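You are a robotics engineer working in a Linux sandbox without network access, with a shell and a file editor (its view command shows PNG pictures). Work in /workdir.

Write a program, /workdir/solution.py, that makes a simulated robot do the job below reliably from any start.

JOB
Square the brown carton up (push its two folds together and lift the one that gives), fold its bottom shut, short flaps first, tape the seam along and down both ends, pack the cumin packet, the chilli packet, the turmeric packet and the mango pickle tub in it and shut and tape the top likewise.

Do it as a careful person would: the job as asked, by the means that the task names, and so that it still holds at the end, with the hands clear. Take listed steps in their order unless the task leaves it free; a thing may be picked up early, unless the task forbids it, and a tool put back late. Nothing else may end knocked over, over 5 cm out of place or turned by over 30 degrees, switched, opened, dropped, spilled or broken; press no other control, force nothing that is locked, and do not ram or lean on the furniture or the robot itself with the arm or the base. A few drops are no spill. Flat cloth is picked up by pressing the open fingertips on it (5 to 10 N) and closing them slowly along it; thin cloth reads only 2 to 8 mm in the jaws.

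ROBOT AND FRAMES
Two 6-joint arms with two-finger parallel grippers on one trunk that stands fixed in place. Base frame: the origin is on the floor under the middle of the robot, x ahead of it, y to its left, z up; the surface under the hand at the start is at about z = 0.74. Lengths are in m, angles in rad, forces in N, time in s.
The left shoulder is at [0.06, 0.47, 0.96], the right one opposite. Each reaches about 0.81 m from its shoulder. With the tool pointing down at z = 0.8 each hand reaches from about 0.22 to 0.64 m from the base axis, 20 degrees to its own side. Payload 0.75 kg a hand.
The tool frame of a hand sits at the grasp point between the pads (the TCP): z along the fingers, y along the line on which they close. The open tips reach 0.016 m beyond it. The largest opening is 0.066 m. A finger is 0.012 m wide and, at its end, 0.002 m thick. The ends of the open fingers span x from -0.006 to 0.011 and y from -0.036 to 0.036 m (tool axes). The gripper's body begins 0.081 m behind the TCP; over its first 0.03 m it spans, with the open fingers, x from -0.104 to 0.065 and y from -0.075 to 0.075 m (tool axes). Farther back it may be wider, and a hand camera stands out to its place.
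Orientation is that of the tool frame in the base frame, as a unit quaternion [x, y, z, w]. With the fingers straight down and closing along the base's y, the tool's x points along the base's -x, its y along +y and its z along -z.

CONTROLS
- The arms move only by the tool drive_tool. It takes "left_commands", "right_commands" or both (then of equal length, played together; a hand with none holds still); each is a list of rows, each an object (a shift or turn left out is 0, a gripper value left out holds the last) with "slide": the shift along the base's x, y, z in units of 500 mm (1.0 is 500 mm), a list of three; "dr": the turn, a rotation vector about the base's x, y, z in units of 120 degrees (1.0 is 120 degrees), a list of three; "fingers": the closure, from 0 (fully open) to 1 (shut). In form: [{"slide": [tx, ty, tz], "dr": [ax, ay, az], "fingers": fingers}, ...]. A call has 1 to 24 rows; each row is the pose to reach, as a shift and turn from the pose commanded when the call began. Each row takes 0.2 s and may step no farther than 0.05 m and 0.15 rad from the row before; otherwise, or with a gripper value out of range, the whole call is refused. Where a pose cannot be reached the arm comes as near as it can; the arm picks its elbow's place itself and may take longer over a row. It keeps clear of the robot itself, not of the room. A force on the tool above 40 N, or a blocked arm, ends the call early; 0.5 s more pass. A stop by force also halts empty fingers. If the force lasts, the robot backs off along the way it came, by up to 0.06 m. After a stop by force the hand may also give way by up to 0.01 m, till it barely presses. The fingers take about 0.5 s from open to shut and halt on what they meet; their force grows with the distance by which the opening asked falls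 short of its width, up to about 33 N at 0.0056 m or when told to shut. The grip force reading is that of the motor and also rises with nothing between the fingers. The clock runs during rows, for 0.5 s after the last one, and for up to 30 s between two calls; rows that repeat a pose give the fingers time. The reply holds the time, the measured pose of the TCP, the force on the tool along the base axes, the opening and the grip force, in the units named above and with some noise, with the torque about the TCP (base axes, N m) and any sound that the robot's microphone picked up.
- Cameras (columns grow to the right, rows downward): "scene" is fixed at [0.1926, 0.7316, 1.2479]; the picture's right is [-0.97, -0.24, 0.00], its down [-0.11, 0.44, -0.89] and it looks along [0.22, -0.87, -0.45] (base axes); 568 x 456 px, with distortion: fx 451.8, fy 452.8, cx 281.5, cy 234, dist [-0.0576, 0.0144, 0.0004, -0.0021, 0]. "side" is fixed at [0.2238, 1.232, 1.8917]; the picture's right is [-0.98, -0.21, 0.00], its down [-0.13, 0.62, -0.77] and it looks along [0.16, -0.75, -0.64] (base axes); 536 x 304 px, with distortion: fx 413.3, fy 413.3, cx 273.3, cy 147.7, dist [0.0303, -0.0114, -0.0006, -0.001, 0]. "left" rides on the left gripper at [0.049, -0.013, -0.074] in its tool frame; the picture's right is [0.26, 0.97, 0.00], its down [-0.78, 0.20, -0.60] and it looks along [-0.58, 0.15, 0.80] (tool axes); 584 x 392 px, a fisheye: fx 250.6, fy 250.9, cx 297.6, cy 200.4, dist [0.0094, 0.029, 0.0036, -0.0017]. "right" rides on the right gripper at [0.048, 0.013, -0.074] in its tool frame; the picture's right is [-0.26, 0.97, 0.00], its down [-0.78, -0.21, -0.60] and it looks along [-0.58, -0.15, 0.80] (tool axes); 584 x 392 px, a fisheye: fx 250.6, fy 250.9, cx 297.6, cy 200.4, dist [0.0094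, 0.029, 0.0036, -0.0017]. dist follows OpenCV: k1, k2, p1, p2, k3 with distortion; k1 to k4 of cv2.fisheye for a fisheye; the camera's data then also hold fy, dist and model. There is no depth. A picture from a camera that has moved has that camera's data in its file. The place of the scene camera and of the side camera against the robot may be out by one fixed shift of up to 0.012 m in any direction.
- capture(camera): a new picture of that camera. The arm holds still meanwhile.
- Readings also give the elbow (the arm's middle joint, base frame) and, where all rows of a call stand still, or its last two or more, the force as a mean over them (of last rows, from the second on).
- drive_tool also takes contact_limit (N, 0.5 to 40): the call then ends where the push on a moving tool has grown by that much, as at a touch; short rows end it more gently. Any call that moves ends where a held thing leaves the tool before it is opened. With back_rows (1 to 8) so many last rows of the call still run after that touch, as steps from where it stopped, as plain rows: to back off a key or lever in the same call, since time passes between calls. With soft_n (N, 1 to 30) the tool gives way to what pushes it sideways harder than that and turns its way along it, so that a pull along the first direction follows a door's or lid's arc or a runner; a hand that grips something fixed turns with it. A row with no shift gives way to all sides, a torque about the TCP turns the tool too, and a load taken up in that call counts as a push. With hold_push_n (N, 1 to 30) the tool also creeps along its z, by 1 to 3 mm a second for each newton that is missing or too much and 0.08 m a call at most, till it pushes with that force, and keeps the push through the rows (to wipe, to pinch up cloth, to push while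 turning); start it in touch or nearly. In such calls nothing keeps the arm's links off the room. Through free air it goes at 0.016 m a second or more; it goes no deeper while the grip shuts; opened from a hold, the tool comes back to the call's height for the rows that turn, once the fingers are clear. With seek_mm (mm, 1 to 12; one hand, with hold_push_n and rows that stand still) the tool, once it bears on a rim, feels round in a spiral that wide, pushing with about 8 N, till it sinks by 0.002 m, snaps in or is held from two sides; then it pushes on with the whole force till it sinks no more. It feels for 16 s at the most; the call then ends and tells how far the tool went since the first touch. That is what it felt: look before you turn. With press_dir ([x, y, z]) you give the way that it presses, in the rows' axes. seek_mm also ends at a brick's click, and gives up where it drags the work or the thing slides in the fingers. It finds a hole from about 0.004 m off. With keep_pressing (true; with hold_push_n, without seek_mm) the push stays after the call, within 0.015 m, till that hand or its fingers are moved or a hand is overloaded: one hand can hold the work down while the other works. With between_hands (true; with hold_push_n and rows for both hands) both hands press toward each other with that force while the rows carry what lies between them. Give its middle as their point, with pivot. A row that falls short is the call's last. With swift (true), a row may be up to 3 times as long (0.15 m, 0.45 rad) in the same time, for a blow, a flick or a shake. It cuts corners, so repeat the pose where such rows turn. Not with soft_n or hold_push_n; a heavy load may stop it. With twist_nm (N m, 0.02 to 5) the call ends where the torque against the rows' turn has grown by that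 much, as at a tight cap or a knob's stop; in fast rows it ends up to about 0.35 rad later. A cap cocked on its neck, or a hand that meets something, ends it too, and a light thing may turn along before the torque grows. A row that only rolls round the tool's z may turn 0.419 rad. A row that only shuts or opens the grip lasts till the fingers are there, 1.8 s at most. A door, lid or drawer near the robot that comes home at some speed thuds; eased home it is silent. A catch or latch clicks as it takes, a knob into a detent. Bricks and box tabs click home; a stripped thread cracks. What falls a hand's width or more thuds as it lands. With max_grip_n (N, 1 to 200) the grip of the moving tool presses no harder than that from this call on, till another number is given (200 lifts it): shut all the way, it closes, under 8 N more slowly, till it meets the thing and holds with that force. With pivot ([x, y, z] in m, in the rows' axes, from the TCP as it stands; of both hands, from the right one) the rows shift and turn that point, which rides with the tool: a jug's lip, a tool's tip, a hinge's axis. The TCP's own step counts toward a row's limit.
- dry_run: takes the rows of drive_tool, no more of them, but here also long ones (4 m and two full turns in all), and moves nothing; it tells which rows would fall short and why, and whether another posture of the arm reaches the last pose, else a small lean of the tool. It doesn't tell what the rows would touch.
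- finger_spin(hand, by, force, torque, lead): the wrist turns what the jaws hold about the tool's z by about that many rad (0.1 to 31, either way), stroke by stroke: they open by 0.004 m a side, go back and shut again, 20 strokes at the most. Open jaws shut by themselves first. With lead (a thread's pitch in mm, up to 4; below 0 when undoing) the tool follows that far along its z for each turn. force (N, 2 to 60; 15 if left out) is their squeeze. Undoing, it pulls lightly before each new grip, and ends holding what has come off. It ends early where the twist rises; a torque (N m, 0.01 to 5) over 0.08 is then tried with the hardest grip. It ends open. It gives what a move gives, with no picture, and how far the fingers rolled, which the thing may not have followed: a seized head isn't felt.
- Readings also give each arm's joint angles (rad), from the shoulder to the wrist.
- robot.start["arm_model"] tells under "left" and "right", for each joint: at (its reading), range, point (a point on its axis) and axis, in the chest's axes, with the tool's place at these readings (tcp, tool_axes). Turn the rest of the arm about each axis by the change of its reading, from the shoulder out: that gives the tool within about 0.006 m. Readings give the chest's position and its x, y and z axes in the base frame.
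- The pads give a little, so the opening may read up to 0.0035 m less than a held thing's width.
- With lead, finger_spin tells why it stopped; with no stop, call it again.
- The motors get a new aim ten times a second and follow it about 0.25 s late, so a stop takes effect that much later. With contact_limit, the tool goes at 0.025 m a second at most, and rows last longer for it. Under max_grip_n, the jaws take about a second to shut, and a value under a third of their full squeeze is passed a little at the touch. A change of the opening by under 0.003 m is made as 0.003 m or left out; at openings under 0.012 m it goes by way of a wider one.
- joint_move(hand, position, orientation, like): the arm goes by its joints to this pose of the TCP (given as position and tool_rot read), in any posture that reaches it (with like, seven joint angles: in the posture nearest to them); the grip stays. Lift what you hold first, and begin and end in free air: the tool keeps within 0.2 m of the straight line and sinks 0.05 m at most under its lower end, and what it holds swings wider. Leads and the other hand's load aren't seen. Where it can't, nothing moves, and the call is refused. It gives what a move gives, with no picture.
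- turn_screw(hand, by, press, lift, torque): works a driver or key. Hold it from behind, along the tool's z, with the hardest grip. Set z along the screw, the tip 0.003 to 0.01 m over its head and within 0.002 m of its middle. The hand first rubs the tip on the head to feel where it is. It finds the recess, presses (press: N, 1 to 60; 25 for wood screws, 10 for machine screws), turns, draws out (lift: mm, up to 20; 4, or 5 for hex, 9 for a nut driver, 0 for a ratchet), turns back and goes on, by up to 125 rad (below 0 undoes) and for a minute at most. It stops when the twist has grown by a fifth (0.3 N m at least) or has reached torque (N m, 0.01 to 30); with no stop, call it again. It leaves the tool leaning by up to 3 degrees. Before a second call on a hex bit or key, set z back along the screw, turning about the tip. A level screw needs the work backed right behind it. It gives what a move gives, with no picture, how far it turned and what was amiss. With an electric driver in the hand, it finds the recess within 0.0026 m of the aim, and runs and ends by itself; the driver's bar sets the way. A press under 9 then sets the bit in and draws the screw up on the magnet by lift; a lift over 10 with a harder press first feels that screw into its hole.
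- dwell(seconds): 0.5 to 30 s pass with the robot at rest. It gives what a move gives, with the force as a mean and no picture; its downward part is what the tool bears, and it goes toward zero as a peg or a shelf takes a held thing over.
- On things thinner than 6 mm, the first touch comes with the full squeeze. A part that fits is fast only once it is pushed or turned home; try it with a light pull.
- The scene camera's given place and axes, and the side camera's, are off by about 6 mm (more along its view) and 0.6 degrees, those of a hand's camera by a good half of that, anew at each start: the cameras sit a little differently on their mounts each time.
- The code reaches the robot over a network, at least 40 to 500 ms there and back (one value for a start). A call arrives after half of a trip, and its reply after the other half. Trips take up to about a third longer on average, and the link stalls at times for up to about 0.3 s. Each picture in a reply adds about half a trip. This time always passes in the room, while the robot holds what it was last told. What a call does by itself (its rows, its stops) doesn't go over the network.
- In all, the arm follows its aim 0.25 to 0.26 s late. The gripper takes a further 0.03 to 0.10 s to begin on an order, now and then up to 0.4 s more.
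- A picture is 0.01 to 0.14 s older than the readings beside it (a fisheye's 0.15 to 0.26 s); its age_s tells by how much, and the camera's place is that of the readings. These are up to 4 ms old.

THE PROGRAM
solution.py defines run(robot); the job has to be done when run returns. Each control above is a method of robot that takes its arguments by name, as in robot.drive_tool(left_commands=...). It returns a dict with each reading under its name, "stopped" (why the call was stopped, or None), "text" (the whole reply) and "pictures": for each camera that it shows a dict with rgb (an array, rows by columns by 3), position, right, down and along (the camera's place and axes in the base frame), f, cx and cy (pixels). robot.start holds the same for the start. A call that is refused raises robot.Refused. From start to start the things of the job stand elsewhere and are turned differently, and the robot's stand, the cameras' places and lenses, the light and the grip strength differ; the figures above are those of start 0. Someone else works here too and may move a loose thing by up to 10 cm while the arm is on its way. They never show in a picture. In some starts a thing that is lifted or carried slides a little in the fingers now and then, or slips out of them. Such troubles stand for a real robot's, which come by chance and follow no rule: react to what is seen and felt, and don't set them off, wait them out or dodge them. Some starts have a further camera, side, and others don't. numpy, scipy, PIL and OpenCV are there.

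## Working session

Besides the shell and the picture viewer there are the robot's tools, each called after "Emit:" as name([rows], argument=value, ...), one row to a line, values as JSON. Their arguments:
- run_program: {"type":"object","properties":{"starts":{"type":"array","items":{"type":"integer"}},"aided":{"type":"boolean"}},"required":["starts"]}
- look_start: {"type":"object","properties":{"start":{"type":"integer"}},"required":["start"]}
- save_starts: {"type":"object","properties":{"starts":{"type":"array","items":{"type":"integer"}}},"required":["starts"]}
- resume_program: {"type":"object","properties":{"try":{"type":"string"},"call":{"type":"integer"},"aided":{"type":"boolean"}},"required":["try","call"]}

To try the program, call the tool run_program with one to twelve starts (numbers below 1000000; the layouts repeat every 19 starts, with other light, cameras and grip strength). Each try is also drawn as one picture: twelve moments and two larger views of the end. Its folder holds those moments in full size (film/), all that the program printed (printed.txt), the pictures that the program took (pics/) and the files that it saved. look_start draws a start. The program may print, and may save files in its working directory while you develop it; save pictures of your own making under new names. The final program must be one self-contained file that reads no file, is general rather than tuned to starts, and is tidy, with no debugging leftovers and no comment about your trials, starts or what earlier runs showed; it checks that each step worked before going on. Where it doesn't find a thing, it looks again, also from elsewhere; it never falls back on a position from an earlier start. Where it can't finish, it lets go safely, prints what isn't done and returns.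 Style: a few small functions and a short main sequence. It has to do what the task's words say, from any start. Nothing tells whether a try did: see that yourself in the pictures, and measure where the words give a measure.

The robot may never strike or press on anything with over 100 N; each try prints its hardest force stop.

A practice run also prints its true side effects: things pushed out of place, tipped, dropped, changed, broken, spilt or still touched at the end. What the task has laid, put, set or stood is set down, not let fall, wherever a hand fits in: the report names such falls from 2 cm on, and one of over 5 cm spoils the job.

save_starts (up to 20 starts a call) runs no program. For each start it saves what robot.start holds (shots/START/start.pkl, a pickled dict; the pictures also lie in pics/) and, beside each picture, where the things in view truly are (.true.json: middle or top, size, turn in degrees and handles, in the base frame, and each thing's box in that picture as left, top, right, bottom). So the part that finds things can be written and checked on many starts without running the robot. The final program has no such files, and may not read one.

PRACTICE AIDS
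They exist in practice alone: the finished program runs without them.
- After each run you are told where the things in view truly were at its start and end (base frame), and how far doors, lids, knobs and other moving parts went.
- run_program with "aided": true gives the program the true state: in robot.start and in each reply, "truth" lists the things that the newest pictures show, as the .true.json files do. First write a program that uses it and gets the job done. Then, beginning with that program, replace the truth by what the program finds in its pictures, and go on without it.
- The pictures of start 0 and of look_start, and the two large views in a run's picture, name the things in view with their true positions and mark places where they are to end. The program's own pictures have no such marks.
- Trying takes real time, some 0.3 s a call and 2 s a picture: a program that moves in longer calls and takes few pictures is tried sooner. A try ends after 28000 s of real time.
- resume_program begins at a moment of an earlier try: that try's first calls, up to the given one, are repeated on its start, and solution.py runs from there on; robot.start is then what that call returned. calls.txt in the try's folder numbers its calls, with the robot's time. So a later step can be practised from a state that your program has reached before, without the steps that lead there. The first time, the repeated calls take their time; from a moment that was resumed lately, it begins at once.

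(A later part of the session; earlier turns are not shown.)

View /workdir/tmp/a.png

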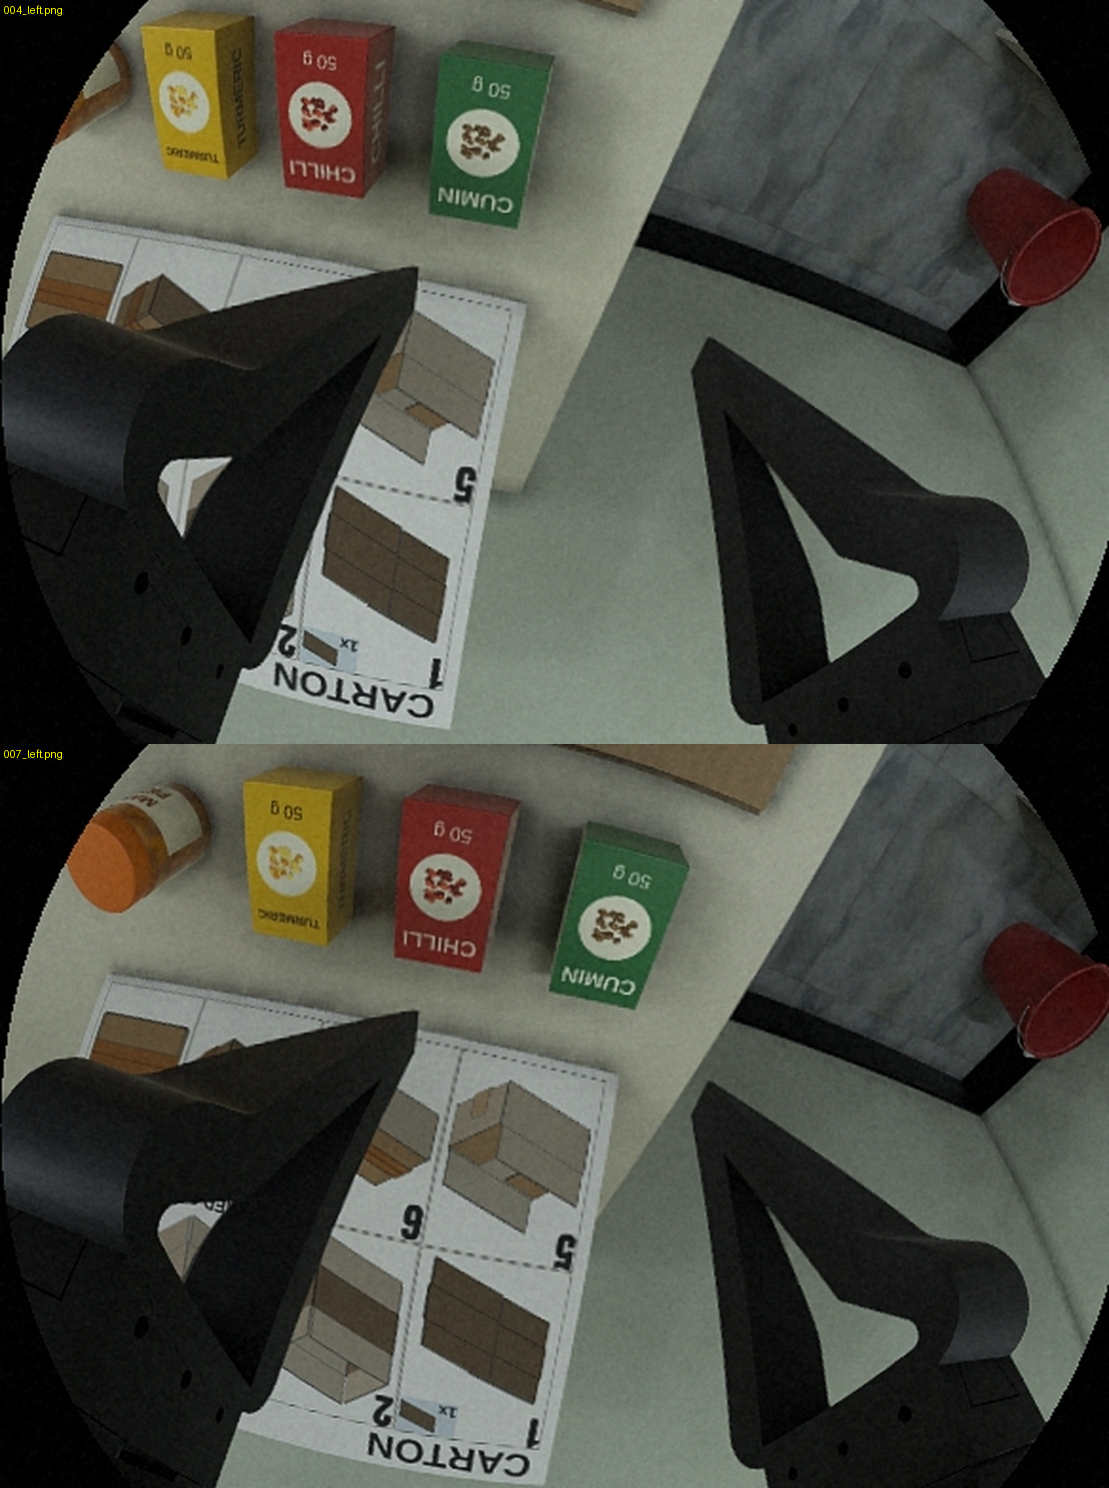

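View /workdir/tmp/b.png

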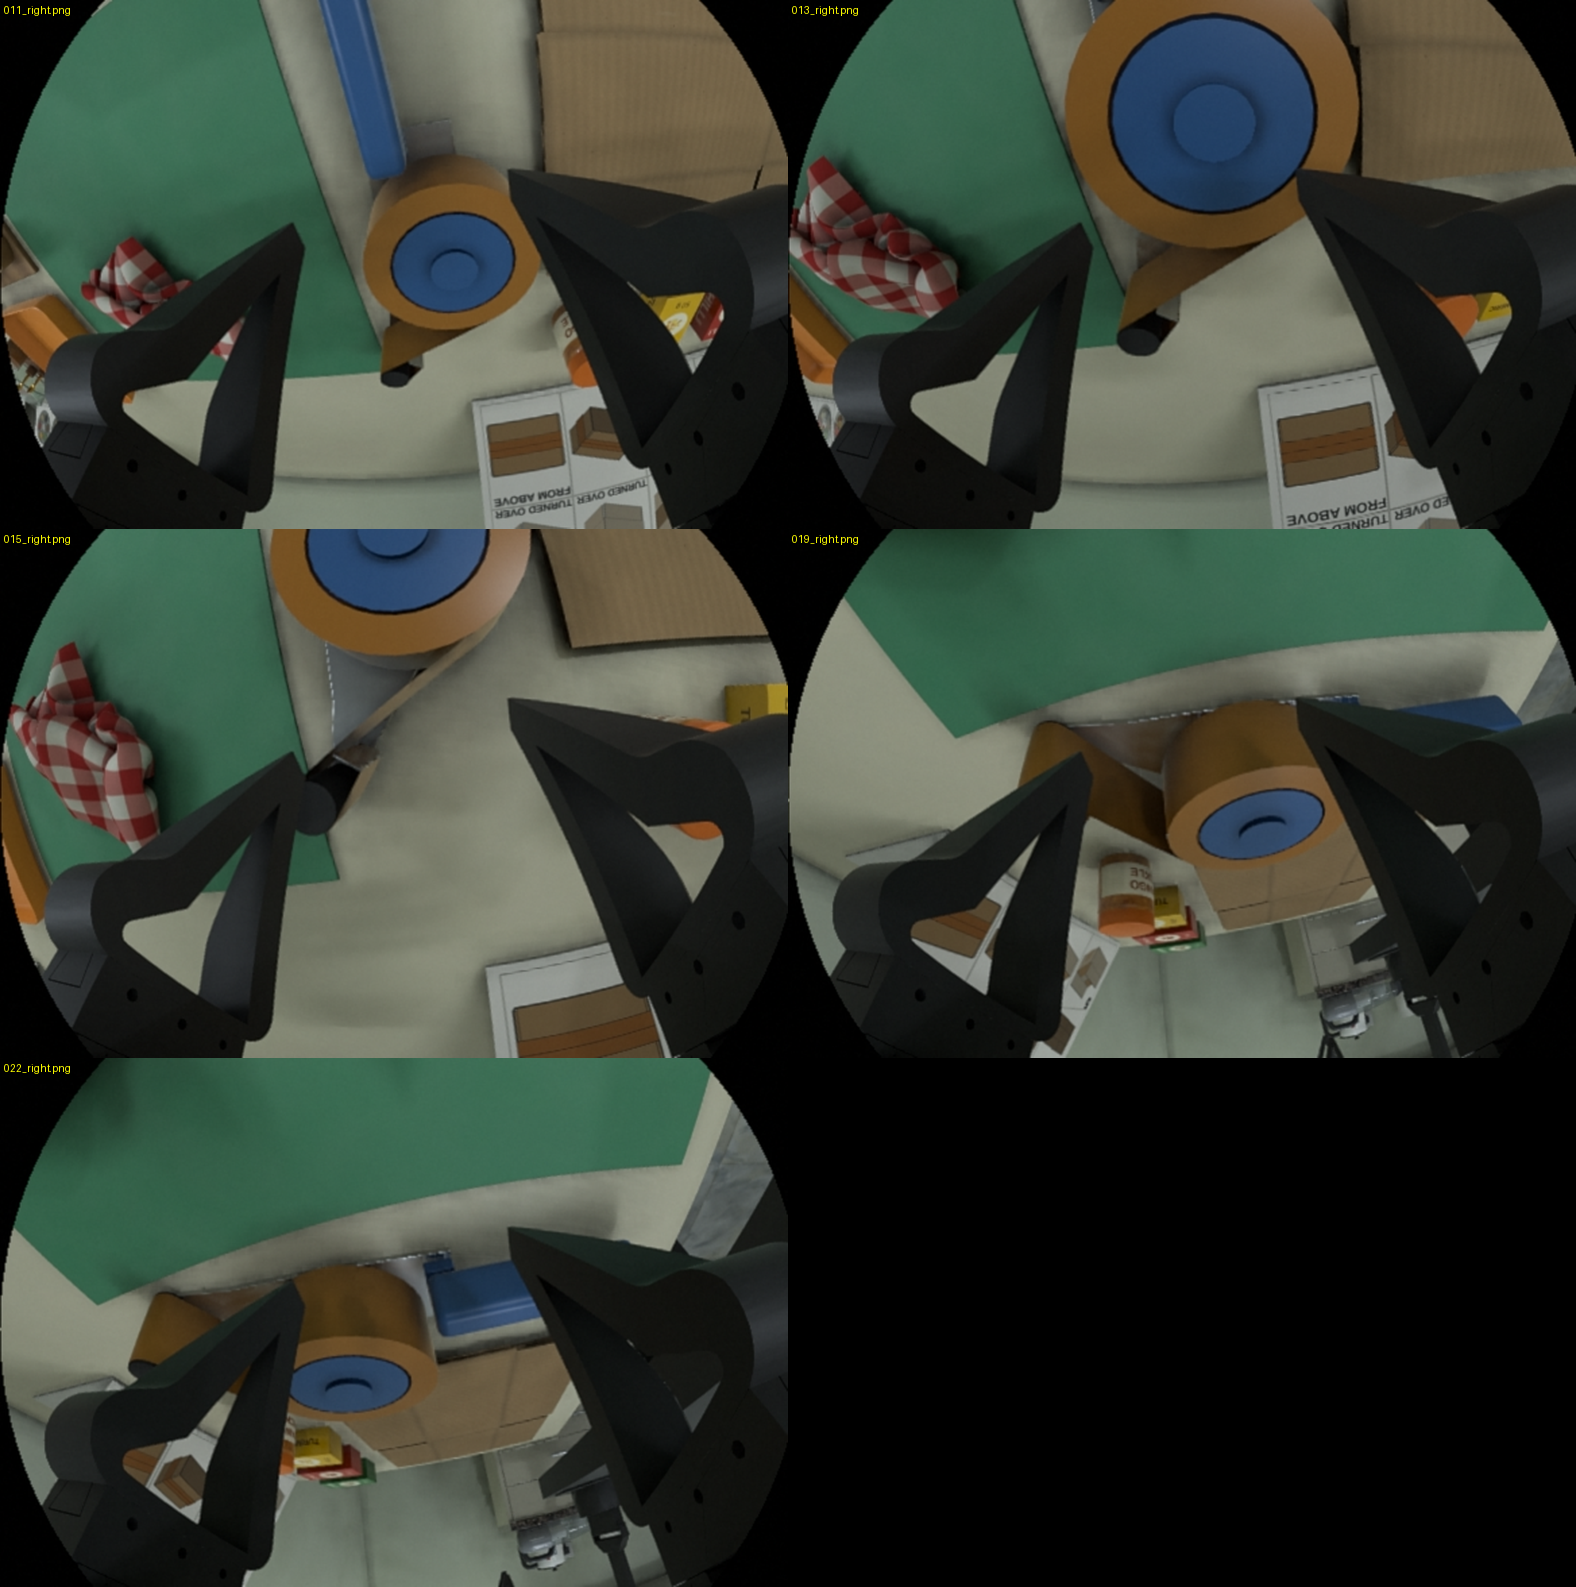

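```bash
cd /workdir; python3 -c "
import cv2,numpy as np
from PIL import Image
a=Image.open('shots/2/pics/000_scene.png').crop((0,70,230,320)).resize((920,1000),Image.LANCZOS)
b=Image.open('shots/6/pics/000_scene.png').crop((180,0,400,160)).resize((990,720),Image.LANCZOS)
m=Image.new('RGB',(1910,1000));m.paste(a,(0,0));m.paste(b,(920,0));m.save('tmp/a.png')
"
```

```text
(no output)
```

View /workdir/tmp/a.png

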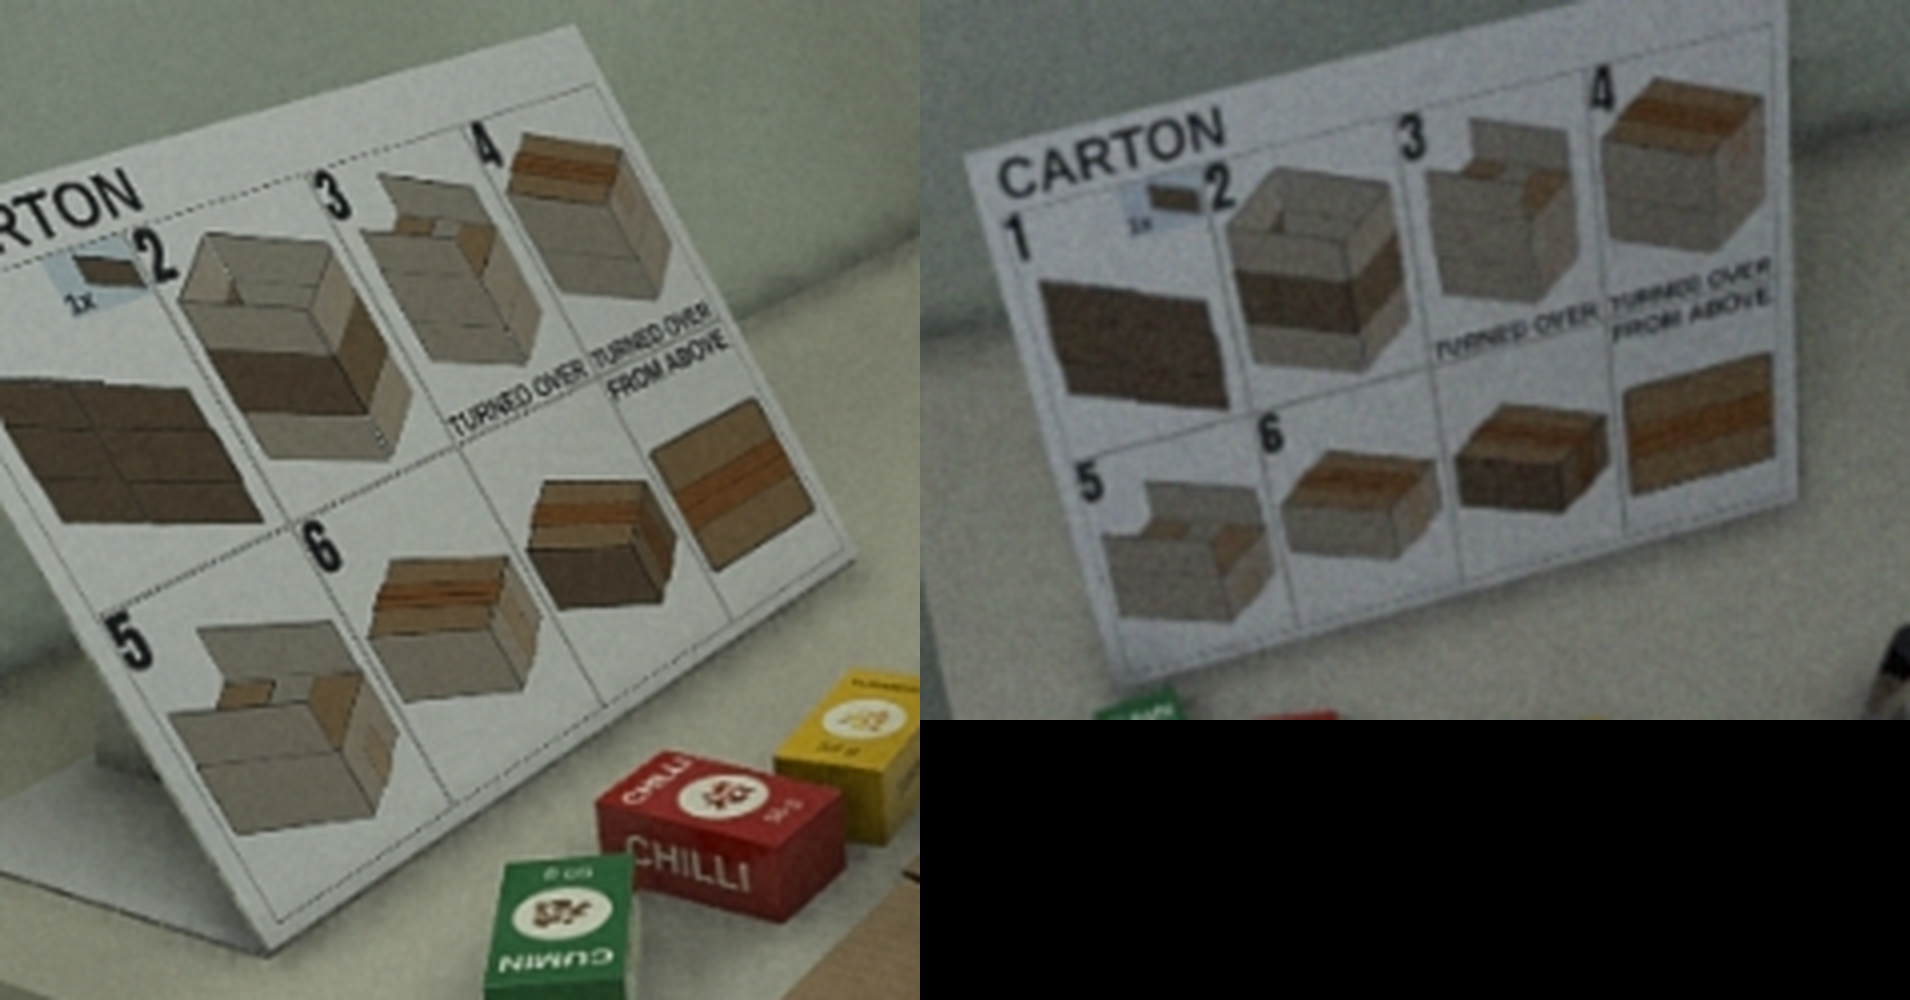

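```bash
cd /workdir; cat > dev/kin.py <<'EOF'
import numpy as np
from scipy.spatial.transform import Rotation as Rot
SH = {'left': np.array([0.06, 0.47, 0.96]), 'right': np.array([0.06, -0.47, 0.96])}
SG = {'left': -1.0, 'right': 1.0}
L1, A1, L2, L3 = np.hypot(0.3, 0.05955), np.arctan2(0.05955, 0.3), 0.3, 0.1997
LIM = np.array([[-3.054, 3.054], [-1.815, 1.2217], [0.2, 3.106], [-3.054, 3.054], [-1.8326, 2.199], [-3.054, 3.054]])
def rz(a): c, s = np.cos(a), np.sin(a); return np.array([[c, -s, 0], [s, c, 0], [0, 0, 1.]])
def ry(a): c, s = np.cos(a), np.sin(a); return np.array([[c, 0, s], [0, 1., 0], [-s, 0, c]])
def rx(a): c, s = np.cos(a), np.sin(a); return np.array([[1., 0, 0], [0, c, -s], [0, s, c]])
def fk(h, q, full=False):
    s = SG[h]
    B = rz(s * q[0])
    el = SH[h] + B @ ry(q[1] + A1) @ [0, 0, L1]
    F = B @ ry(q[1] + q[2])
    w = el + F @ [0, 0, L2]
    G = F @ rz(s * q[3])
    H = G @ ry(q[4])
    R = H @ rz(s * q[5])
    p = w + R[:, 2] * L3
    if full:
        axes = [np.array([0, 0, s]), B[:, 1], B[:, 1], s * F[:, 2], G[:, 1], s * R[:, 2]]
        pts = [SH[h], SH[h], el, w, w, w]
        return p, R, axes, pts
    return p, R
def jac(h, q):
    p, R, axes, pts = fk(h, q, True)
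    return np.array([np.r_[np.cross(a, p - o), a] for a, o in zip(axes, pts)]).T
def ik(h, p, R, like=None):
    s = SG[h]
    w = np.asarray(p) - R[:, 2] * L3 - SH[h]
    az = np.arctan2(w[1], w[0]); r = np.hypot(w[0], w[1]); d = np.hypot(r, w[2])
    c = (d * d - L1 * L1 - L2 * L2) / (2 * L1 * L2)
    if abs(c) > 1: return None
    b = np.arccos(c)
    a = np.arctan2(r, w[2]) - np.arctan2(L2 * np.sin(b), L1 + L2 * np.cos(b))
    q2, q3 = a - A1, b + A1
    M = (rz(az) @ ry(q2 + q3)).T @ R
    q5 = np.arccos(np.clip(M[2, 2], -1, 1)); q4 = np.arctan2(M[1, 2], M[0, 2]); q6 = np.arctan2(M[2, 1], -M[2, 0])
    wrap = lambda x: (x + np.pi) % (2 * np.pi) - np.pi
    sols = [np.array([s * az, q2, q3, s * q4, q5, s * q6]), np.array([s * az, q2, q3, s * wrap(q4 + np.pi), -q5, s * wrap(q6 + np.pi)])]
    if like is None: return sols[0]
    return min(sols, key=lambda q: np.abs(wrap(q - like)).sum())
def margin(q):
    return -9 if q is None else np.minimum(q - LIM[:, 0], LIM[:, 1] - q).min()
def q6(o, h):
    return np.delete(np.array(o[h + '_joint angles']), 2)
EOF
python3 - <<'EOF'
import sys; sys.path.insert(0,'dev')
from kin import *
import pickle
for s in (0,7,17):
    st=pickle.load(open(f'shots/{s}/start.pkl','rb'))
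    for h in SH:
        q=q6(st,h); p,R=fk(h,q)
        Rm=Rot.from_quat(st[h+'_tool_rot']).as_matrix()
        print(h,np.round(p-st[h+'_position'],4),np.round(np.degrees(Rot.from_matrix(R@Rm.T).as_rotvec()),2), np.round(ik(h,np.array(st[h+'_position']),Rm)-q,3))
for h,q,p,r in (('left',[0.761, 0.684, 0.866, -0.161, 1.424, 0.768],[0.4938, 0.1003, 0.9666],[0.001, 0.993, 0.0, 0.116]),):
    P,R=fk(h,q);print(P-p,np.degrees(Rot.from_matrix(R@Rot.from_quat(r).as_matrix().T).as_rotvec()))
EOF
```

```text
left [-0.0003 -0.0001  0.0004] [-0.01  0.04 -0.04] [-0.     0.     0.001 -0.001 -0.002  0.   ]
right [-0.0001 -0.0002 -0.0003] [-0.04  0.17 -0.09] [ 0.001 -0.001  0.001 -0.002 -0.002 -0.   ]
left [-0.0001  0.0001  0.0001] [ 0.04 -0.02 -0.06] [-0.     0.    -0.     0.001 -0.     0.001]
right [-0.0005  0.0001 -0.0001] [-0.04  0.12  0.18] [-0.001  0.001 -0.001  0.002 -0.001  0.002]
left [-0.0001 -0.0001 -0.0002] [ 0.04  0.08 -0.11] [ 0.    -0.001  0.001 -0.001 -0.001  0.002]
right [-0.0004  0.0001  0.0001] [0.08 0.09 0.06] [ 0.    -0.     0.    -0.    -0.002  0.001]
[1.99829741e-05 2.81059423e-04 1.76561051e-04] [ 0.02773138  0.03079999 -0.06436534]
```

```bash
cd /workdir; cat > dev/rig.py <<'EOF'
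import json, pickle
from PIL import Image
HANDS = ('left', 'right')
def unit(v):
    v = np.asarray(v, float); return v / np.linalg.norm(v)
def frame(z, y):
    z = unit(z); y = np.asarray(y, float); y = unit(y - z * (y @ z))
    return np.column_stack([np.cross(y, z), y, z])
def rotvec(R): return Rot.from_matrix(R).as_rotvec()
def rotmat(v): return Rot.from_rotvec(v).as_matrix()
def r3(x, n=3): return np.round(np.asarray(x, float), n).tolist()
class Rig:
    def __init__(s, robot):
        s.r = robot; s.o = robot.start; s.log = []
        s.cmd = {h: s.pose(h) for h in HANDS}
        s.truth = {}
        s.note(s.o)
    def note(s, o):
        for t in o.get('truth') or []:
            s.truth[t['name'].replace('brown carton ', '')] = t
    def pose(s, h):
        return np.array(s.o[h + '_position']), Rot.from_quat(s.o[h + '_tool_rot']).as_matrix()
    def dense(s, h, ways, step, rstep):
        p0, R0 = s.cmd[h]; out = []
        for p, R in ways:
            p = p0 if p is None else np.asarray(p, float); R = R0 if R is None else R
            v = rotvec(R @ R0.T)
            n = max(1, int(np.ceil(max(np.linalg.norm(p - p0) / step, np.linalg.norm(v) / rstep) - 1e-6)))
            out += [(p0 + (p - p0) * i / n, rotmat(v * i / n) @ R0) for i in range(1, n + 1)]
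            p0, R0 = p, R
        return out
    def play(s, paths, fingers={}, **kw):
        n = max(len(v) for v in paths.values())
        paths = {h: v + [v[-1]] * (n - len(v)) for h, v in paths.items()}
        for k in range(0, n, 24):
            args = {}
            for h, v in paths.items():
                p0, R0 = s.cmd[h]
                args[h + '_commands'] = [dict(slide=((p - p0) / 0.5).tolist(), dr=(rotvec(R @ R0.T) / np.radians(120)).tolist(), **({'fingers': fingers[h]} if h in fingers else {})) for p, R in v[k:k + 24]]
            s.o = s.r.drive_tool(**args, **kw)
            s.note(s.o)
            for h, v in paths.items():
                s.cmd[h] = v[k:k + 24][-1]
                p, R = s.pose(h)
                print(f"  {s.o['time_s']:.1f} {h[0]} cmd {r3(s.cmd[h][0])} err {r3((p - s.cmd[h][0]) * 1000, 1)} {r3(np.degrees(rotvec(R @ s.cmd[h][1].T)), 1)} F {s.o[h + '_force']} op {s.o[h + '_opening']} {s.o['stopped'] or ''} {extra(s.o)}")
                if s.o['stopped'] or np.linalg.norm(p - s.cmd[h][0]) > 0.04: s.cmd[h] = (p, R)
            s.log.append(dict(o={k: v for k, v in s.o.items() if k != 'pictures'}, cmd=dict(s.cmd)))
            if s.o['stopped']: break
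        return s.o
    def go(s, h, p=None, R=None, f=None, step=0.04, rstep=0.12, **kw):
        return s.play({h: s.dense(h, [(p, R)], step, rstep)}, {} if f is None else {h: f}, **kw)
    def path(s, h, ways, f=None, step=0.04, rstep=0.12, **kw):
        return s.play({h: s.dense(h, ways, step, rstep)}, {} if f is None else {h: f}, **kw)
    def both(s, L, R, f={}, step=0.04, rstep=0.12, **kw):
        return s.play({'left': s.dense('left', L, step, rstep), 'right': s.dense('right', R, step, rstep)}, f, **kw)
    def shot(s, cam):
        o = s.r.capture(camera=cam); s.note(o)
        s.log.append(dict(o={k: v for k, v in s.o.items() if k != 'pictures'}, cam=cam, pic=o['pictures'][cam], truth=o.get('truth')))
        return o['pictures'][cam]
    def show(s):
        T = s.truth
        c = T.get('brown carton', {})
        print('   TRUTH carton', c.get('centre'), c.get('yaw'), c.get('tilt'), {''.join(w[0] for w in k.split()): v['now'] for k, v in sorted(T.items()) if 'now' in v})
    def save(s):
        pickle.dump(s.log, open('log.pkl', 'wb'))
def extra(o):
    return ' | '.join(l for l in o['text'].split('\n') if not l.startswith(('left_', 'right_', 'chest', 'time_s', 'left joints', 'right joints')))
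EOF
cat > mk.sh <<'EOF'
#!/bin/bash
cat dev/kin.py dev/rig.py "$@" > solution.py
EOF
chmod +x mk.sh
cat > dev/e1.py <<'EOF'
def run(robot):
    b = Rig(robot)
    down = frame([0, 0, -1], [0, 1, 0])
    b.both([([0.30, 0.35, 1.0], down)], [([0.30, -0.35, 1.0], down)])
    b.shot('scene')
    for h, sg in (('left', 1), ('right', -1)):
        for p, z, y in (([0.25, 0.12, 0.98], [0, 0, -1], [0, 1, 0]), ([0.25, 0.05, 0.92], [0, 0, -1], [0, 1, 0]),
                        ([0.35, 0.10, 0.98], [-0.3, 0, -1], [0, 1, 0]), ([0.40, 0.10, 0.95], [0, 0, -1], [1, 0, 0]),
                        ([0.40, 0.06, 0.95], [0, -0.5, -1], [1, 0, 0]), ([0.35, 0.10, 0.95], [0.3, -0.5, -1], [0.5, 1, 0]),
                        ([0.33, 0.12, 0.90], [0.3, -1.0, -0.7], [1, 0.3, 0]), ([0.30, 0.35, 1.0], [0, 0, -1], [0, 1, 0])):
            m = np.array([1, sg, 1])
            b.go(h, p * m, frame(z * m, y * m * sg))
            b.shot(h)
            if p[2] in (0.90, 0.92): b.shot('scene')
    h = 'right'
    b.go(h, [0.27, -0.36, 0.80], down, f=1)
    for z in np.arange(0.77, 0.735, -0.004):
        b.go(h, [0.27, -0.36, z])
    for dy in (0.005, 0.01, 0.015, 0.02, 0.0, -0.01, -0.02):
        b.go(h, [0.27, -0.36 + dy, z])
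    b.go(h, [0.27, -0.36, 0.9])
    b.save()
EOF
./mk.sh dev/e1.py
```

```text
(no output)
```

Emit:
run_program(starts=[1], aided=true)

```text
start 1: the program ran to its end; ended at 70 s after 56 calls; force stops 9, the hardest at 56 N; side effects: none; picture: runs/003_start1/film.png
truly, at the start (base frame, m): brown carton middle [0.385, 0.07, 0.742], turned -90.0 degrees; cumin packet middle [0.585, 0.12, 0.758], turned -87.0 degrees; brown carton inside top [0.34, 0.07, 0.818], turned -90.0 degrees; chilli packet middle [0.585, 0.037, 0.758], turned -89.0 degrees; turmeric packet middle [0.585, -0.047, 0.758], turned -93.0 degrees; mango pickle tub middle [0.578, -0.144, 0.774], turned -76.0 degrees; brown carton back bottom flap middle [0.296, -0.08, 0.751], turned to 0.0 degrees (shut 90.0, open 0.0); brown carton back wall middle [0.385, -0.08, 0.751], turned to 178.0 degrees (shut 90.0, open 0.0); brown carton right bottom flap middle [0.3, -0.11, 0.744], turned to -0.0 degrees (shut 90.0, open 0.0); brown carton right wall middle [0.385, -0.11, 0.744], turned to 2.0 degrees (shut 90.0, open 0.0); brown carton back top flap middle [0.474, -0.08, 0.751], turned to 0.0 degrees (shut 90.0, open 0.0); blue tape gun middle [0.419, -0.267, 0.769], turned 0.0 degrees; brown carton front bottom flap middle [0.296, 0.07, 0.742], turned to 0.0 degrees (shut 90.0, open 0.0); brown carton left bottom flap middle [0.3, 0.1, 0.748], turned to 0.0 degrees (shut 90.0, open 0.0); brown carton left wall middle [0.385, 0.1, 0.748], turned to 2.0 degrees (shut 90.0, open 0.0); brown carton front top flap middle [0.474, 0.07, 0.742], turned to 0.0 degrees (shut 90.0, open 0.0)
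truly, at the end (base frame, m): brown carton middle [0.385, 0.07, 0.742], turned -90.0 degrees; cumin packet middle [0.585, 0.12, 0.758], turned -87.0 degrees; brown carton inside top [0.34, 0.07, 0.818], turned -90.0 degrees; chilli packet middle [0.585, 0.037, 0.758], turned -89.0 degrees; turmeric packet middle [0.585, -0.047, 0.758], turned -93.0 degrees; mango pickle tub middle [0.578, -0.144, 0.774], turned -76.0 degrees; blue tape gun middle [0.419, -0.267, 0.769], turned 0.0 degrees; brown carton right bottom flap middle [0.3, -0.11, 0.744], turned to -0.0 degrees (shut 90.0, open 0.0); duster middle [0.483, -0.534, 0.76], its own corners [[0.441, -0.571, 0.744], [0.397, -0.514, 0.756], [0.572, -0.511, 0.744], [0.546, -0.57, 0.745]], 24% lying open; brown carton right wall middle [0.385, -0.11, 0.744], turned to 2.0 degrees (shut 90.0, open 0.0); brown carton back bottom flap middle [0.296, -0.08, 0.751], turned to 0.0 degrees (shut 90.0, open 0.0); brown carton back wall middle [0.385, -0.08, 0.751], turned to 178.0 degrees (shut 90.0, open 0.0); brown carton left bottom flap middle [0.3, 0.1, 0.748], turned to 0.0 degrees (shut 90.0, open 0.0); brown carton left wall middle [0.385, 0.1, 0.748], turned to 2.0 degrees (shut 90.0, open 0.0); brown carton back top flap middle [0.474, -0.08, 0.751], turned to 0.0 degrees (shut 90.0, open 0.0); brown carton front bottom flap middle [0.296, 0.07, 0.742], turned to 0.0 degrees (shut 90.0, open 0.0)
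truly, parts that move: brown carton back bottom flap turns from 90 (shut) to 0 (open) degrees: 0 at the start, 0 to 0 on the way, 0 at the end; brown carton back wall turns from 90 (shut) to 0 (open) degrees: 178 at the start, 178 to 178 on the way, 178 at the end; brown carton right bottom flap turns from 90 (shut) to 0 (open) degrees: -0 at the start, -0 to -0 on the way, -0 at the end; brown carton right wall turns from 90 (shut) to 0 (open) degrees: 2 at the start, 2 to 2 on the way, 2 at the end; brown carton back top flap turns from 90 (shut) to 0 (open) degrees: 0 at the start, 0 to 0 on the way, 0 at the end; brown carton front bottom flap turns from 90 (shut) to 0 (open) degrees: 0 at the start, 0 to 0 on the way, 0 at the end; brown carton left bottom flap turns from 90 (shut) to 0 (open) degrees: 0 at the start, 0 to 0 on the way, 0 at the end; brown carton left wall turns from 90 (shut) to 0 (open) degrees: 2 at the start, 2 to 2 on the way, 2 at the end
fter the stop); the commanded pose is now the measured one
  63.8 r cmd [0.27, -0.345, 0.738] err [1.0, -14.8, 21.5] [-0.0, -0.0, 0.1] F [-0.6, 0.4, 5.9] op 0.0 stopped in row 1 (right hand): the force on the tool passed its limit at 56 N (the readings are from after the stop); the commanded pose is now the measured one stops so far: 5, the hardest at 56 N | stopped in row 1 (right hand): the force on the tool passed its limit at 56 N (the readings are from after the stop); the commanded pose is now the measured one
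  65.0 r cmd [0.27, -0.34, 0.738] err [1.0, -19.8, 21.5] [0.0, 0.0, -0.2] F [1.2, 0.6, 5.8] op 0.0 stopped in row 1 (right hand): the force on the tool passed its limit at 54 N (the readings are from after the stop); the commanded pose is now the measured one stops so far: 6, the hardest at 56 N | stopped in row 1 (right hand): the force on the tool passed its limit at 54 N (the readings are from after the stop); the commanded pose is now the measured one
  66.2 r cmd [0.27, -0.36, 0.738] err [1.1, 0.2, 21.6] [0.1, -0.0, 0.3] F [-1.1, 0.7, 6.3] op 0.0 stopped in row 1 (right hand): the force on the tool passed its limit at 51 N (the readings are from after the stop); the commanded pose is now the measured one stops so far: 7, the hardest at 56 N | stopped in row 1 (right hand): the force on the tool passed its limit at 51 N (the readings are from after the stop); the commanded pose is now the measured one
  67.3 r cmd [0.27, -0.37, 0.738] err [1.1, 10.2, 21.6] [0.2, -0.2, 0.6] F [-2.9, 0.7, 4.9] op 0.0 stopped in row 1 (right hand): the force on the tool passed its limit at 50 N (the readings are from after the stop); the commanded pose is now the measured one stops so far: 8, the hardest at 56 N | stopped in row 1 (right hand): the force on the tool passed its limit at 50 N (the readings are from after the stop); the commanded pose is now the measured one
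  68.5 r cmd [0.27, -0.38, 0.738] err [1.0, 20.1, 21.7] [0.2, -0.5, 0.6] F [-2.9, -0.6, 2.5] op 0.0 stopped in row 1 (right hand): the force on the tool passed its limit at 50 N (the readings are from after the stop); the commanded pose is now the measured one stops so far: 9, the hardest at 56 N | stopped in row 1 (right hand): the force on the tool passed its limit at 50 N (the readings are from after the stop); the commanded pose is now the measured one
  70.1 r cmd [0.27, -0.36, 0.9] err [-3.0, -1.6, -7.3] [-0.1, 0.8, -0.2] F [0.2, -1.4, -5.5] op 0.0  stops so far: 9, the hardest at 56 N
```

```bash
cd /workdir; ls runs; cat runs/003*/printed.txt; ls runs/003*/ runs/003*/pics/*.png
```

```text
002_start1
003_start1
  2.1 l cmd [0.3, 0.35, 1.0] err [-2.2, -1.6, 3.0] [-0.3, 0.3, 0.0] F [6.1, -4.9, 2.0] op 0.0659  
  2.1 r cmd [0.3, -0.35, 1.0] err [1.0, 0.7, 4.7] [0.5, 0.2, -0.1] F [6.5, 4.3, 2.3] op 0.0659  
  4.6 l cmd [0.25, 0.12, 0.98] err [-1.7, 4.4, 2.0] [0.1, -0.1, -0.1] F [-3.0, 9.1, -2.8] op 0.0659  
  6.4 l cmd [0.25, 0.05, 0.92] err [0.8, 6.2, 0.5] [0.3, -0.0, 0.1] F [-4.1, 9.6, -0.8] op 0.0659  
  8.9 l cmd [0.35, 0.1, 0.98] err [0.3, 2.5, -1.0] [0.3, -0.3, 0.5] F [-8.5, 9.5, -3.3] op 0.0659  
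  12.9 l cmd [0.4, 0.1, 0.95] err [-2.2, -1.2, -10.5] [0.6, 2.6, 0.2] F [11.7, -11.9, 0.8] op 0.0659  
  15.0 l cmd [0.4, 0.06, 0.95] err [-2.9, 0.1, -11.7] [1.2, 2.3, -0.6] F [10.0, -9.7, -0.5] op 0.0659  
  18.1 l cmd [0.35, 0.1, 0.95] err [1.3, 2.8, -6.3] [0.2, 1.2, -0.1] F [8.3, -7.2, -1.4] op 0.0659  
  20.7 l cmd [0.33, 0.12, 0.9] err [-1.9, -0.7, 4.5] [-0.2, 0.6, -1.1] F [-0.3, -1.5, 3.6] op 0.0659  
  25.2 l cmd [0.3, 0.35, 1.0] err [-4.2, 0.0, 1.2] [-0.7, -0.0, -0.6] F [-5.7, 2.1, -3.1] op 0.0659  
  27.7 r cmd [0.25, -0.12, 0.98] err [-1.0, -6.2, 2.8] [0.1, 0.0, 0.1] F [-5.0, -8.6, -1.6] op 0.0659  
  29.5 r cmd [0.25, -0.05, 0.92] err [-0.1, -7.8, 1.5] [-0.2, -0.0, 0.0] F [-4.3, -10.3, -0.5] op 0.0659  
  32.0 r cmd [0.35, -0.1, 0.98] err [-0.6, -2.4, 0.0] [-0.2, -0.3, -0.8] F [-9.7, -9.9, -2.7] op 0.0659  
  36.0 r cmd [0.4, -0.1, 0.95] err [-2.8, 2.3, -8.5] [-0.9, 2.7, -0.2] F [11.2, 13.1, 0.2] op 0.0659  
  38.2 r cmd [0.4, -0.06, 0.95] err [-2.4, 0.6, -9.2] [-0.9, 2.7, 0.7] F [10.6, 11.5, -0.3] op 0.0659  
  41.3 r cmd [0.35, -0.1, 0.95] err [0.5, -1.7, -4.1] [0.0, 1.1, 0.2] F [8.5, 8.0, 0.2] op 0.0659  
  44.0 r cmd [0.33, -0.12, 0.9] err [-2.7, 0.4, 7.0] [0.4, 0.6, 0.8] F [1.5, 2.8, 4.5] op 0.0659  
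  48.5 r cmd [0.3, -0.35, 1.0] err [-3.6, -0.8, 2.9] [1.0, 0.0, 0.7] F [-6.9, -2.5, -4.7] op 0.0659  
  50.9 r cmd [0.27, -0.36, 0.8] err [0.0, -0.6, 10.7] [1.0, -0.8, -0.2] F [2.3, -0.4, 4.3] op 0.0  
  51.9 r cmd [0.27, -0.36, 0.77] err [0.3, -0.1, 9.7] [1.0, -0.9, -0.3] F [2.0, 0.0, 3.3] op 0.0  
  52.9 r cmd [0.27, -0.36, 0.766] err [0.5, 0.0, 9.2] [1.0, -0.9, -0.3] F [1.4, 0.1, 3.5] op 0.0  
  53.9 r cmd [0.27, -0.36, 0.762] err [0.5, 0.0, 9.4] [1.0, -0.9, -0.3] F [1.1, 1.1, 4.1] op 0.0  
  54.9 r cmd [0.27, -0.36, 0.758] err [0.4, -0.3, 9.6] [1.0, -0.8, -0.3] F [1.7, -0.1, 4.4] op 0.0  
  55.9 r cmd [0.27, -0.36, 0.754] err [0.5, 0.2, 9.9] [1.0, -0.9, -0.3] F [1.3, -0.4, 4.4] op 0.0  
  56.9 r cmd [0.27, -0.36, 0.75] err [0.4, 0.1, 9.8] [1.0, -0.9, -0.3] F [1.4, -0.3, 5.4] op 0.0  
  57.9 r cmd [0.27, -0.36, 0.746] err [0.5, 0.0, 13.2] [1.0, -0.9, -0.3] F [-1.2, -2.2, 24.8] op 0.0  
  59.2 r cmd [0.27, -0.36, 0.742] err [0.6, 0.0, 17.4] [0.9, -1.0, -0.1] F [-1.0, -1.8, 3.2] op 0.0 stopped in row 1 (right hand): the force on the tool passed its limit at 50 N (the readings are from after the stop); the commanded pose is now the measured one stops so far: 1, the hardest at 50 N | stopped in row 1 (right hand): the force on the tool passed its limit at 50 N (the readings are from after the stop); the commanded pose is now the measured one
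  60.3 r cmd [0.27, -0.36, 0.738] err [1.0, 0.2, 21.4] [0.1, -0.2, 0.5] F [-1.2, -0.8, 5.5] op 0.0 stopped in row 1 (right hand): the force on the tool passed its limit at 51 N (the readings are from after the stop); the commanded pose is now the measured one stops so far: 2, the hardest at 51 N | stopped in row 1 (right hand): the force on the tool passed its limit at 51 N (the readings are from after the stop); the commanded pose is now the measured one
  61.5 r cmd [0.27, -0.355, 0.738] err [1.0, -5.0, 21.5] [0.1, 0.1, -0.2] F [-1.7, -0.4, 6.7] op 0.0 stopped in row 1 (right hand): the force on the tool passed its limit at 53 N (the readings are from after the stop); the commanded pose is now the measured one stops so far: 3, the hardest at 53 N | stopped in row 1 (right hand): the force on the tool passed its limit at 53 N (the readings are from after the stop); the commanded pose is now the measured one
  62.6 r cmd [0.27, -0.35, 0.738] err [0.9, -9.9, 21.5] [-0.1, -0.0, 0.1] F [-1.6, 0.3, 6.6] op 0.0 stopped in row 1 (right hand): the force on the tool passed its limit at 51 N (the readings are from after the stop); the commanded pose is now the measured one stops so far: 4, the hardest at 53 N | stopped in row 1 (right hand): the force on the tool passed its limit at 51 N (the readings are from after the stop); the commanded pose is now the measured one
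  63.8 r cmd [0.27, -0.345, 0.738] err [1.0, -14.8, 21.5] [-0.0, -0.0, 0.1] F [-0.6, 0.4, 5.9] op 0.0 stopped in row 1 (right hand): the force on the tool passed its limit at 56 N (the readings are from after the stop); the commanded pose is now the measured one stops so far: 5, the hardest at 56 N | stopped in row 1 (right hand): the force on the tool passed its limit at 56 N (the readings are from after the stop); the commanded pose is now the measured one
  65.0 r cmd [0.27, -0.34, 0.738] err [1.0, -19.8, 21.5] [0.0, 0.0, -0.2] F [1.2, 0.6, 5.8] op 0.0 stopped in row 1 (right hand): the force on the tool passed its limit at 54 N (the readings are from after the stop); the commanded pose is now the measured one stops so far: 6, the hardest at 56 N | stopped in row 1 (right hand): the force on the tool passed its limit at 54 N (the readings are from after the stop); the commanded pose is now the measured one
  66.2 r cmd [0.27, -0.36, 0.738] err [1.1, 0.2, 21.6] [0.1, -0.0, 0.3] F [-1.1, 0.7, 6.3] op 0.0 stopped in row 1 (right hand): the force on the tool passed its limit at 51 N (the readings are from after the stop); the commanded pose is now the measured one stops so far: 7, the hardest at 56 N | stopped in row 1 (right hand): the force on the tool passed its limit at 51 N (the readings are from after the stop); the commanded pose is now the measured one
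  67.3 r cmd [0.27, -0.37, 0.738] err [1.1, 10.2, 21.6] [0.2, -0.2, 0.6] F [-2.9, 0.7, 4.9] op 0.0 stopped in row 1 (right hand): the force on the tool passed its limit at 50 N (the readings are from after the stop); the commanded pose is now the measured one stops so far: 8, the hardest at 56 N | stopped in row 1 (right hand): the force on the tool passed its limit at 50 N (the readings are from after the stop); the commanded pose is now the measured one
  68.5 r cmd [0.27, -0.38, 0.738] err [1.0, 20.1, 21.7] [0.2, -0.5, 0.6] F [-2.9, -0.6, 2.5] op 0.0 stopped in row 1 (right hand): the force on the tool passed its limit at 50 N (the readings are from after the stop); the commanded pose is now the measured one stops so far: 9, the hardest at 56 N | stopped in row 1 (right hand): the force on the tool passed its limit at 50 N (the readings are from after the stop); the commanded pose is now the measured one
  70.1 r cmd [0.27, -0.36, 0.9] err [-3.0, -1.6, -7.3] [-0.1, 0.8, -0.2] F [0.2, -1.4, -5.5] op 0.0  stops so far: 9, the hardest at 56 N
runs/003_start1/pics/000_left.png
runs/003_start1/pics/000_right.png
runs/003_start1/pics/000_scene.png
runs/003_start1/pics/000_side.png
runs/003_start1/pics/002_scene.png
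runs/003_start1/pics/004_left.png
runs/003_start1/pics/006_left.png
runs/003_start1/pics/007_scene.png
runs/003_start1/pics/009_left.png
runs/003_start1/pics/012_left.png
runs/003_start1/pics/014_left.png
runs/003_start1/pics/017_left.png
runs/003_start1/pics/019_left.png
runs/003_start1/pics/020_scene.png
runs/003_start1/pics/022_left.png
runs/003_start1/pics/025_right.png
runs/003_start1/pics/027_right.png
runs/003_start1/pics/028_scene.png
runs/003_start1/pics/030_right.png
runs/003_start1/pics/033_right.png
runs/003_start1/pics/035_right.png
runs/003_start1/pics/038_right.png
runs/003_start1/pics/040_right.png
runs/003_start1/pics/041_scene.png
runs/003_start1/pics/043_right.png

runs/003_start1/:
calls.txt
film
film.png
log.pkl
pics
printed.txt
solution.py
```

```bash
cd /workdir; cat > dev/cam.py <<'EOF'
import cv2
class Cam:
    def __init__(s, pic, p=None, R=None):
        s.pic = pic; s.rgb = pic['rgb']
        s.p = np.array(pic['position'], float) if p is None else p
        s.R = Rot.from_matrix(np.column_stack([pic['right'], pic['down'], pic['along']])).as_matrix() if R is None else R
        s.f = np.array([pic['f'], pic.get('fy', pic['f'])]); s.c = np.array([pic['cx'], pic['cy']])
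        s.k = np.array(pic.get('dist', np.zeros(5)), float); s.fish = pic.get('model') == 'fisheye'
    def project(s, X):
        Y = (np.asarray(X, float) - s.p) @ s.R
        if s.fish:
            r = np.hypot(Y[..., 0], Y[..., 1]) + 1e-12; t = np.arctan2(r, Y[..., 2]); t2 = np.minimum(t * t, 3.0); k = s.k
            xy = Y[..., :2] * (t * (1 + t2 * (k[0] + t2 * (k[1] + t2 * (k[2] + t2 * k[3])))) / r)[..., None]
        else:
            z = np.maximum(Y[..., 2], 1e-3); x, y = Y[..., 0] / z, Y[..., 1] / z; r2 = np.minimum(x * x + y * y, 2.0); k = s.k
            g = 1 + r2 * (k[0] + r2 * (k[1] + r2 * k[4]))
            xy = np.stack([x * g + 2 * k[2] * x * y + k[3] * (r2 + 2 * x * x), y * g + k[2] * (r2 + 2 * y * y) + 2 * k[3] * x * y], -1)
        return xy * s.f + s.c
    def rays(s, uv):
        uv = np.asarray(uv, float); sh = uv.shape[:-1]; uv = uv.reshape(-1, 2)
        m = (uv - s.c) / s.f
        if s.fish:
            d = np.hypot(*m.T) + 1e-12; t = d.copy(); k = s.k
            for _ in range(8):
                t2 = t * t; t = d / (1 + t2 * (k[0] + t2 * (k[1] + t2 * (k[2] + t2 * k[3]))))
            Y = np.column_stack([m * (np.sin(t) / d)[:, None], np.cos(t)])
        else:
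            m = cv2.undistortPoints(m[:, None], np.eye(3), s.k)[:, 0]
            Y = np.column_stack([m, np.ones(len(m))]); Y /= np.linalg.norm(Y, axis=1)[:, None]
        return (Y @ s.R.T).reshape(*sh, 3)
    def on_plane(s, uv, z):
        d = s.rays(uv)
        return s.p + d * ((z - s.p[2]) / d[..., 2])[..., None]
EOF
cat > dev/off.py <<'EOF'
import sys, glob, json, pickle, os
for f in ('kin','rig','cam'): exec(open(f'/workdir/dev/{f}.py').read())
def loadpic(path):
    d = json.load(open(path.replace('.png', '.json'))); d['rgb'] = np.array(Image.open(path).convert('RGB')); return d
def draw(cam, segs, scale=1.5, col=(255, 0, 255), img=None, gain=1.0):
    if img is None:
        img = cv2.resize(np.clip(cam.rgb * gain, 0, 255).astype(np.uint8), None, fx=scale, fy=scale, interpolation=cv2.INTER_CUBIC)
    for a, b in segs:
        P = np.linspace(a, b, 16); uv = (cam.project(P) + 0.5) * scale - 0.5
        if np.abs(uv).max() < 1e4: cv2.polylines(img, [np.round(uv * 16).astype(np.int32)], False, col, 1, cv2.LINE_AA, 4)
    return img
def sheet(imgs, out, cols=3):
    H = max(i.shape[0] for i in imgs); W = max(i.shape[1] for i in imgs); rows = (len(imgs) + cols - 1) // cols
    m = np.zeros((H * rows, W * cols, 3), np.uint8)
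    for k, i in enumerate(imgs): m[(k // cols) * H:(k // cols) * H + i.shape[0], (k % cols) * W:(k % cols) * W + i.shape[1]] = i
    Image.fromarray(m).save(out)
def loop(P): return [(P[i], P[(i + 1) % len(P)]) for i in range(len(P))]
def lastrun(): return sorted(glob.glob('/workdir/runs/*'))[-1]
EOF
python3 - <<'EOF'
exec(open('dev/off.py').read())
L=pickle.load(open('runs/003_start1/log.pkl','rb'))
z=0.751
segs=loop(np.array([[0.2595,-0.185,z],[0.5105,-0.185,z],[0.5105,0.175,z-0.005],[0.2595,0.175,z-.005]]))+[([0.2595,0.025,z],[0.5105,0.025,z]),([0.3345,-0.185,z],[0.3345,0.175,z]),([0.4355,-0.185,z],[0.4355,0.175,z])]
ims=[draw(Cam(e['pic']),segs,0.85) for e in L if e.get('cam') in HANDS]
sheet([ims[i] for i in (0,1,3,4,5,6,8,9,11,12,13,14)],'tmp/a.png',3)
ims=[draw(Cam(e['pic']),segs,1.4,gain=1.6) for e in L if e.get('cam')=='scene']
sheet(ims[1:],'tmp/b.png',2)
EOF
```

```text
(no output)
```

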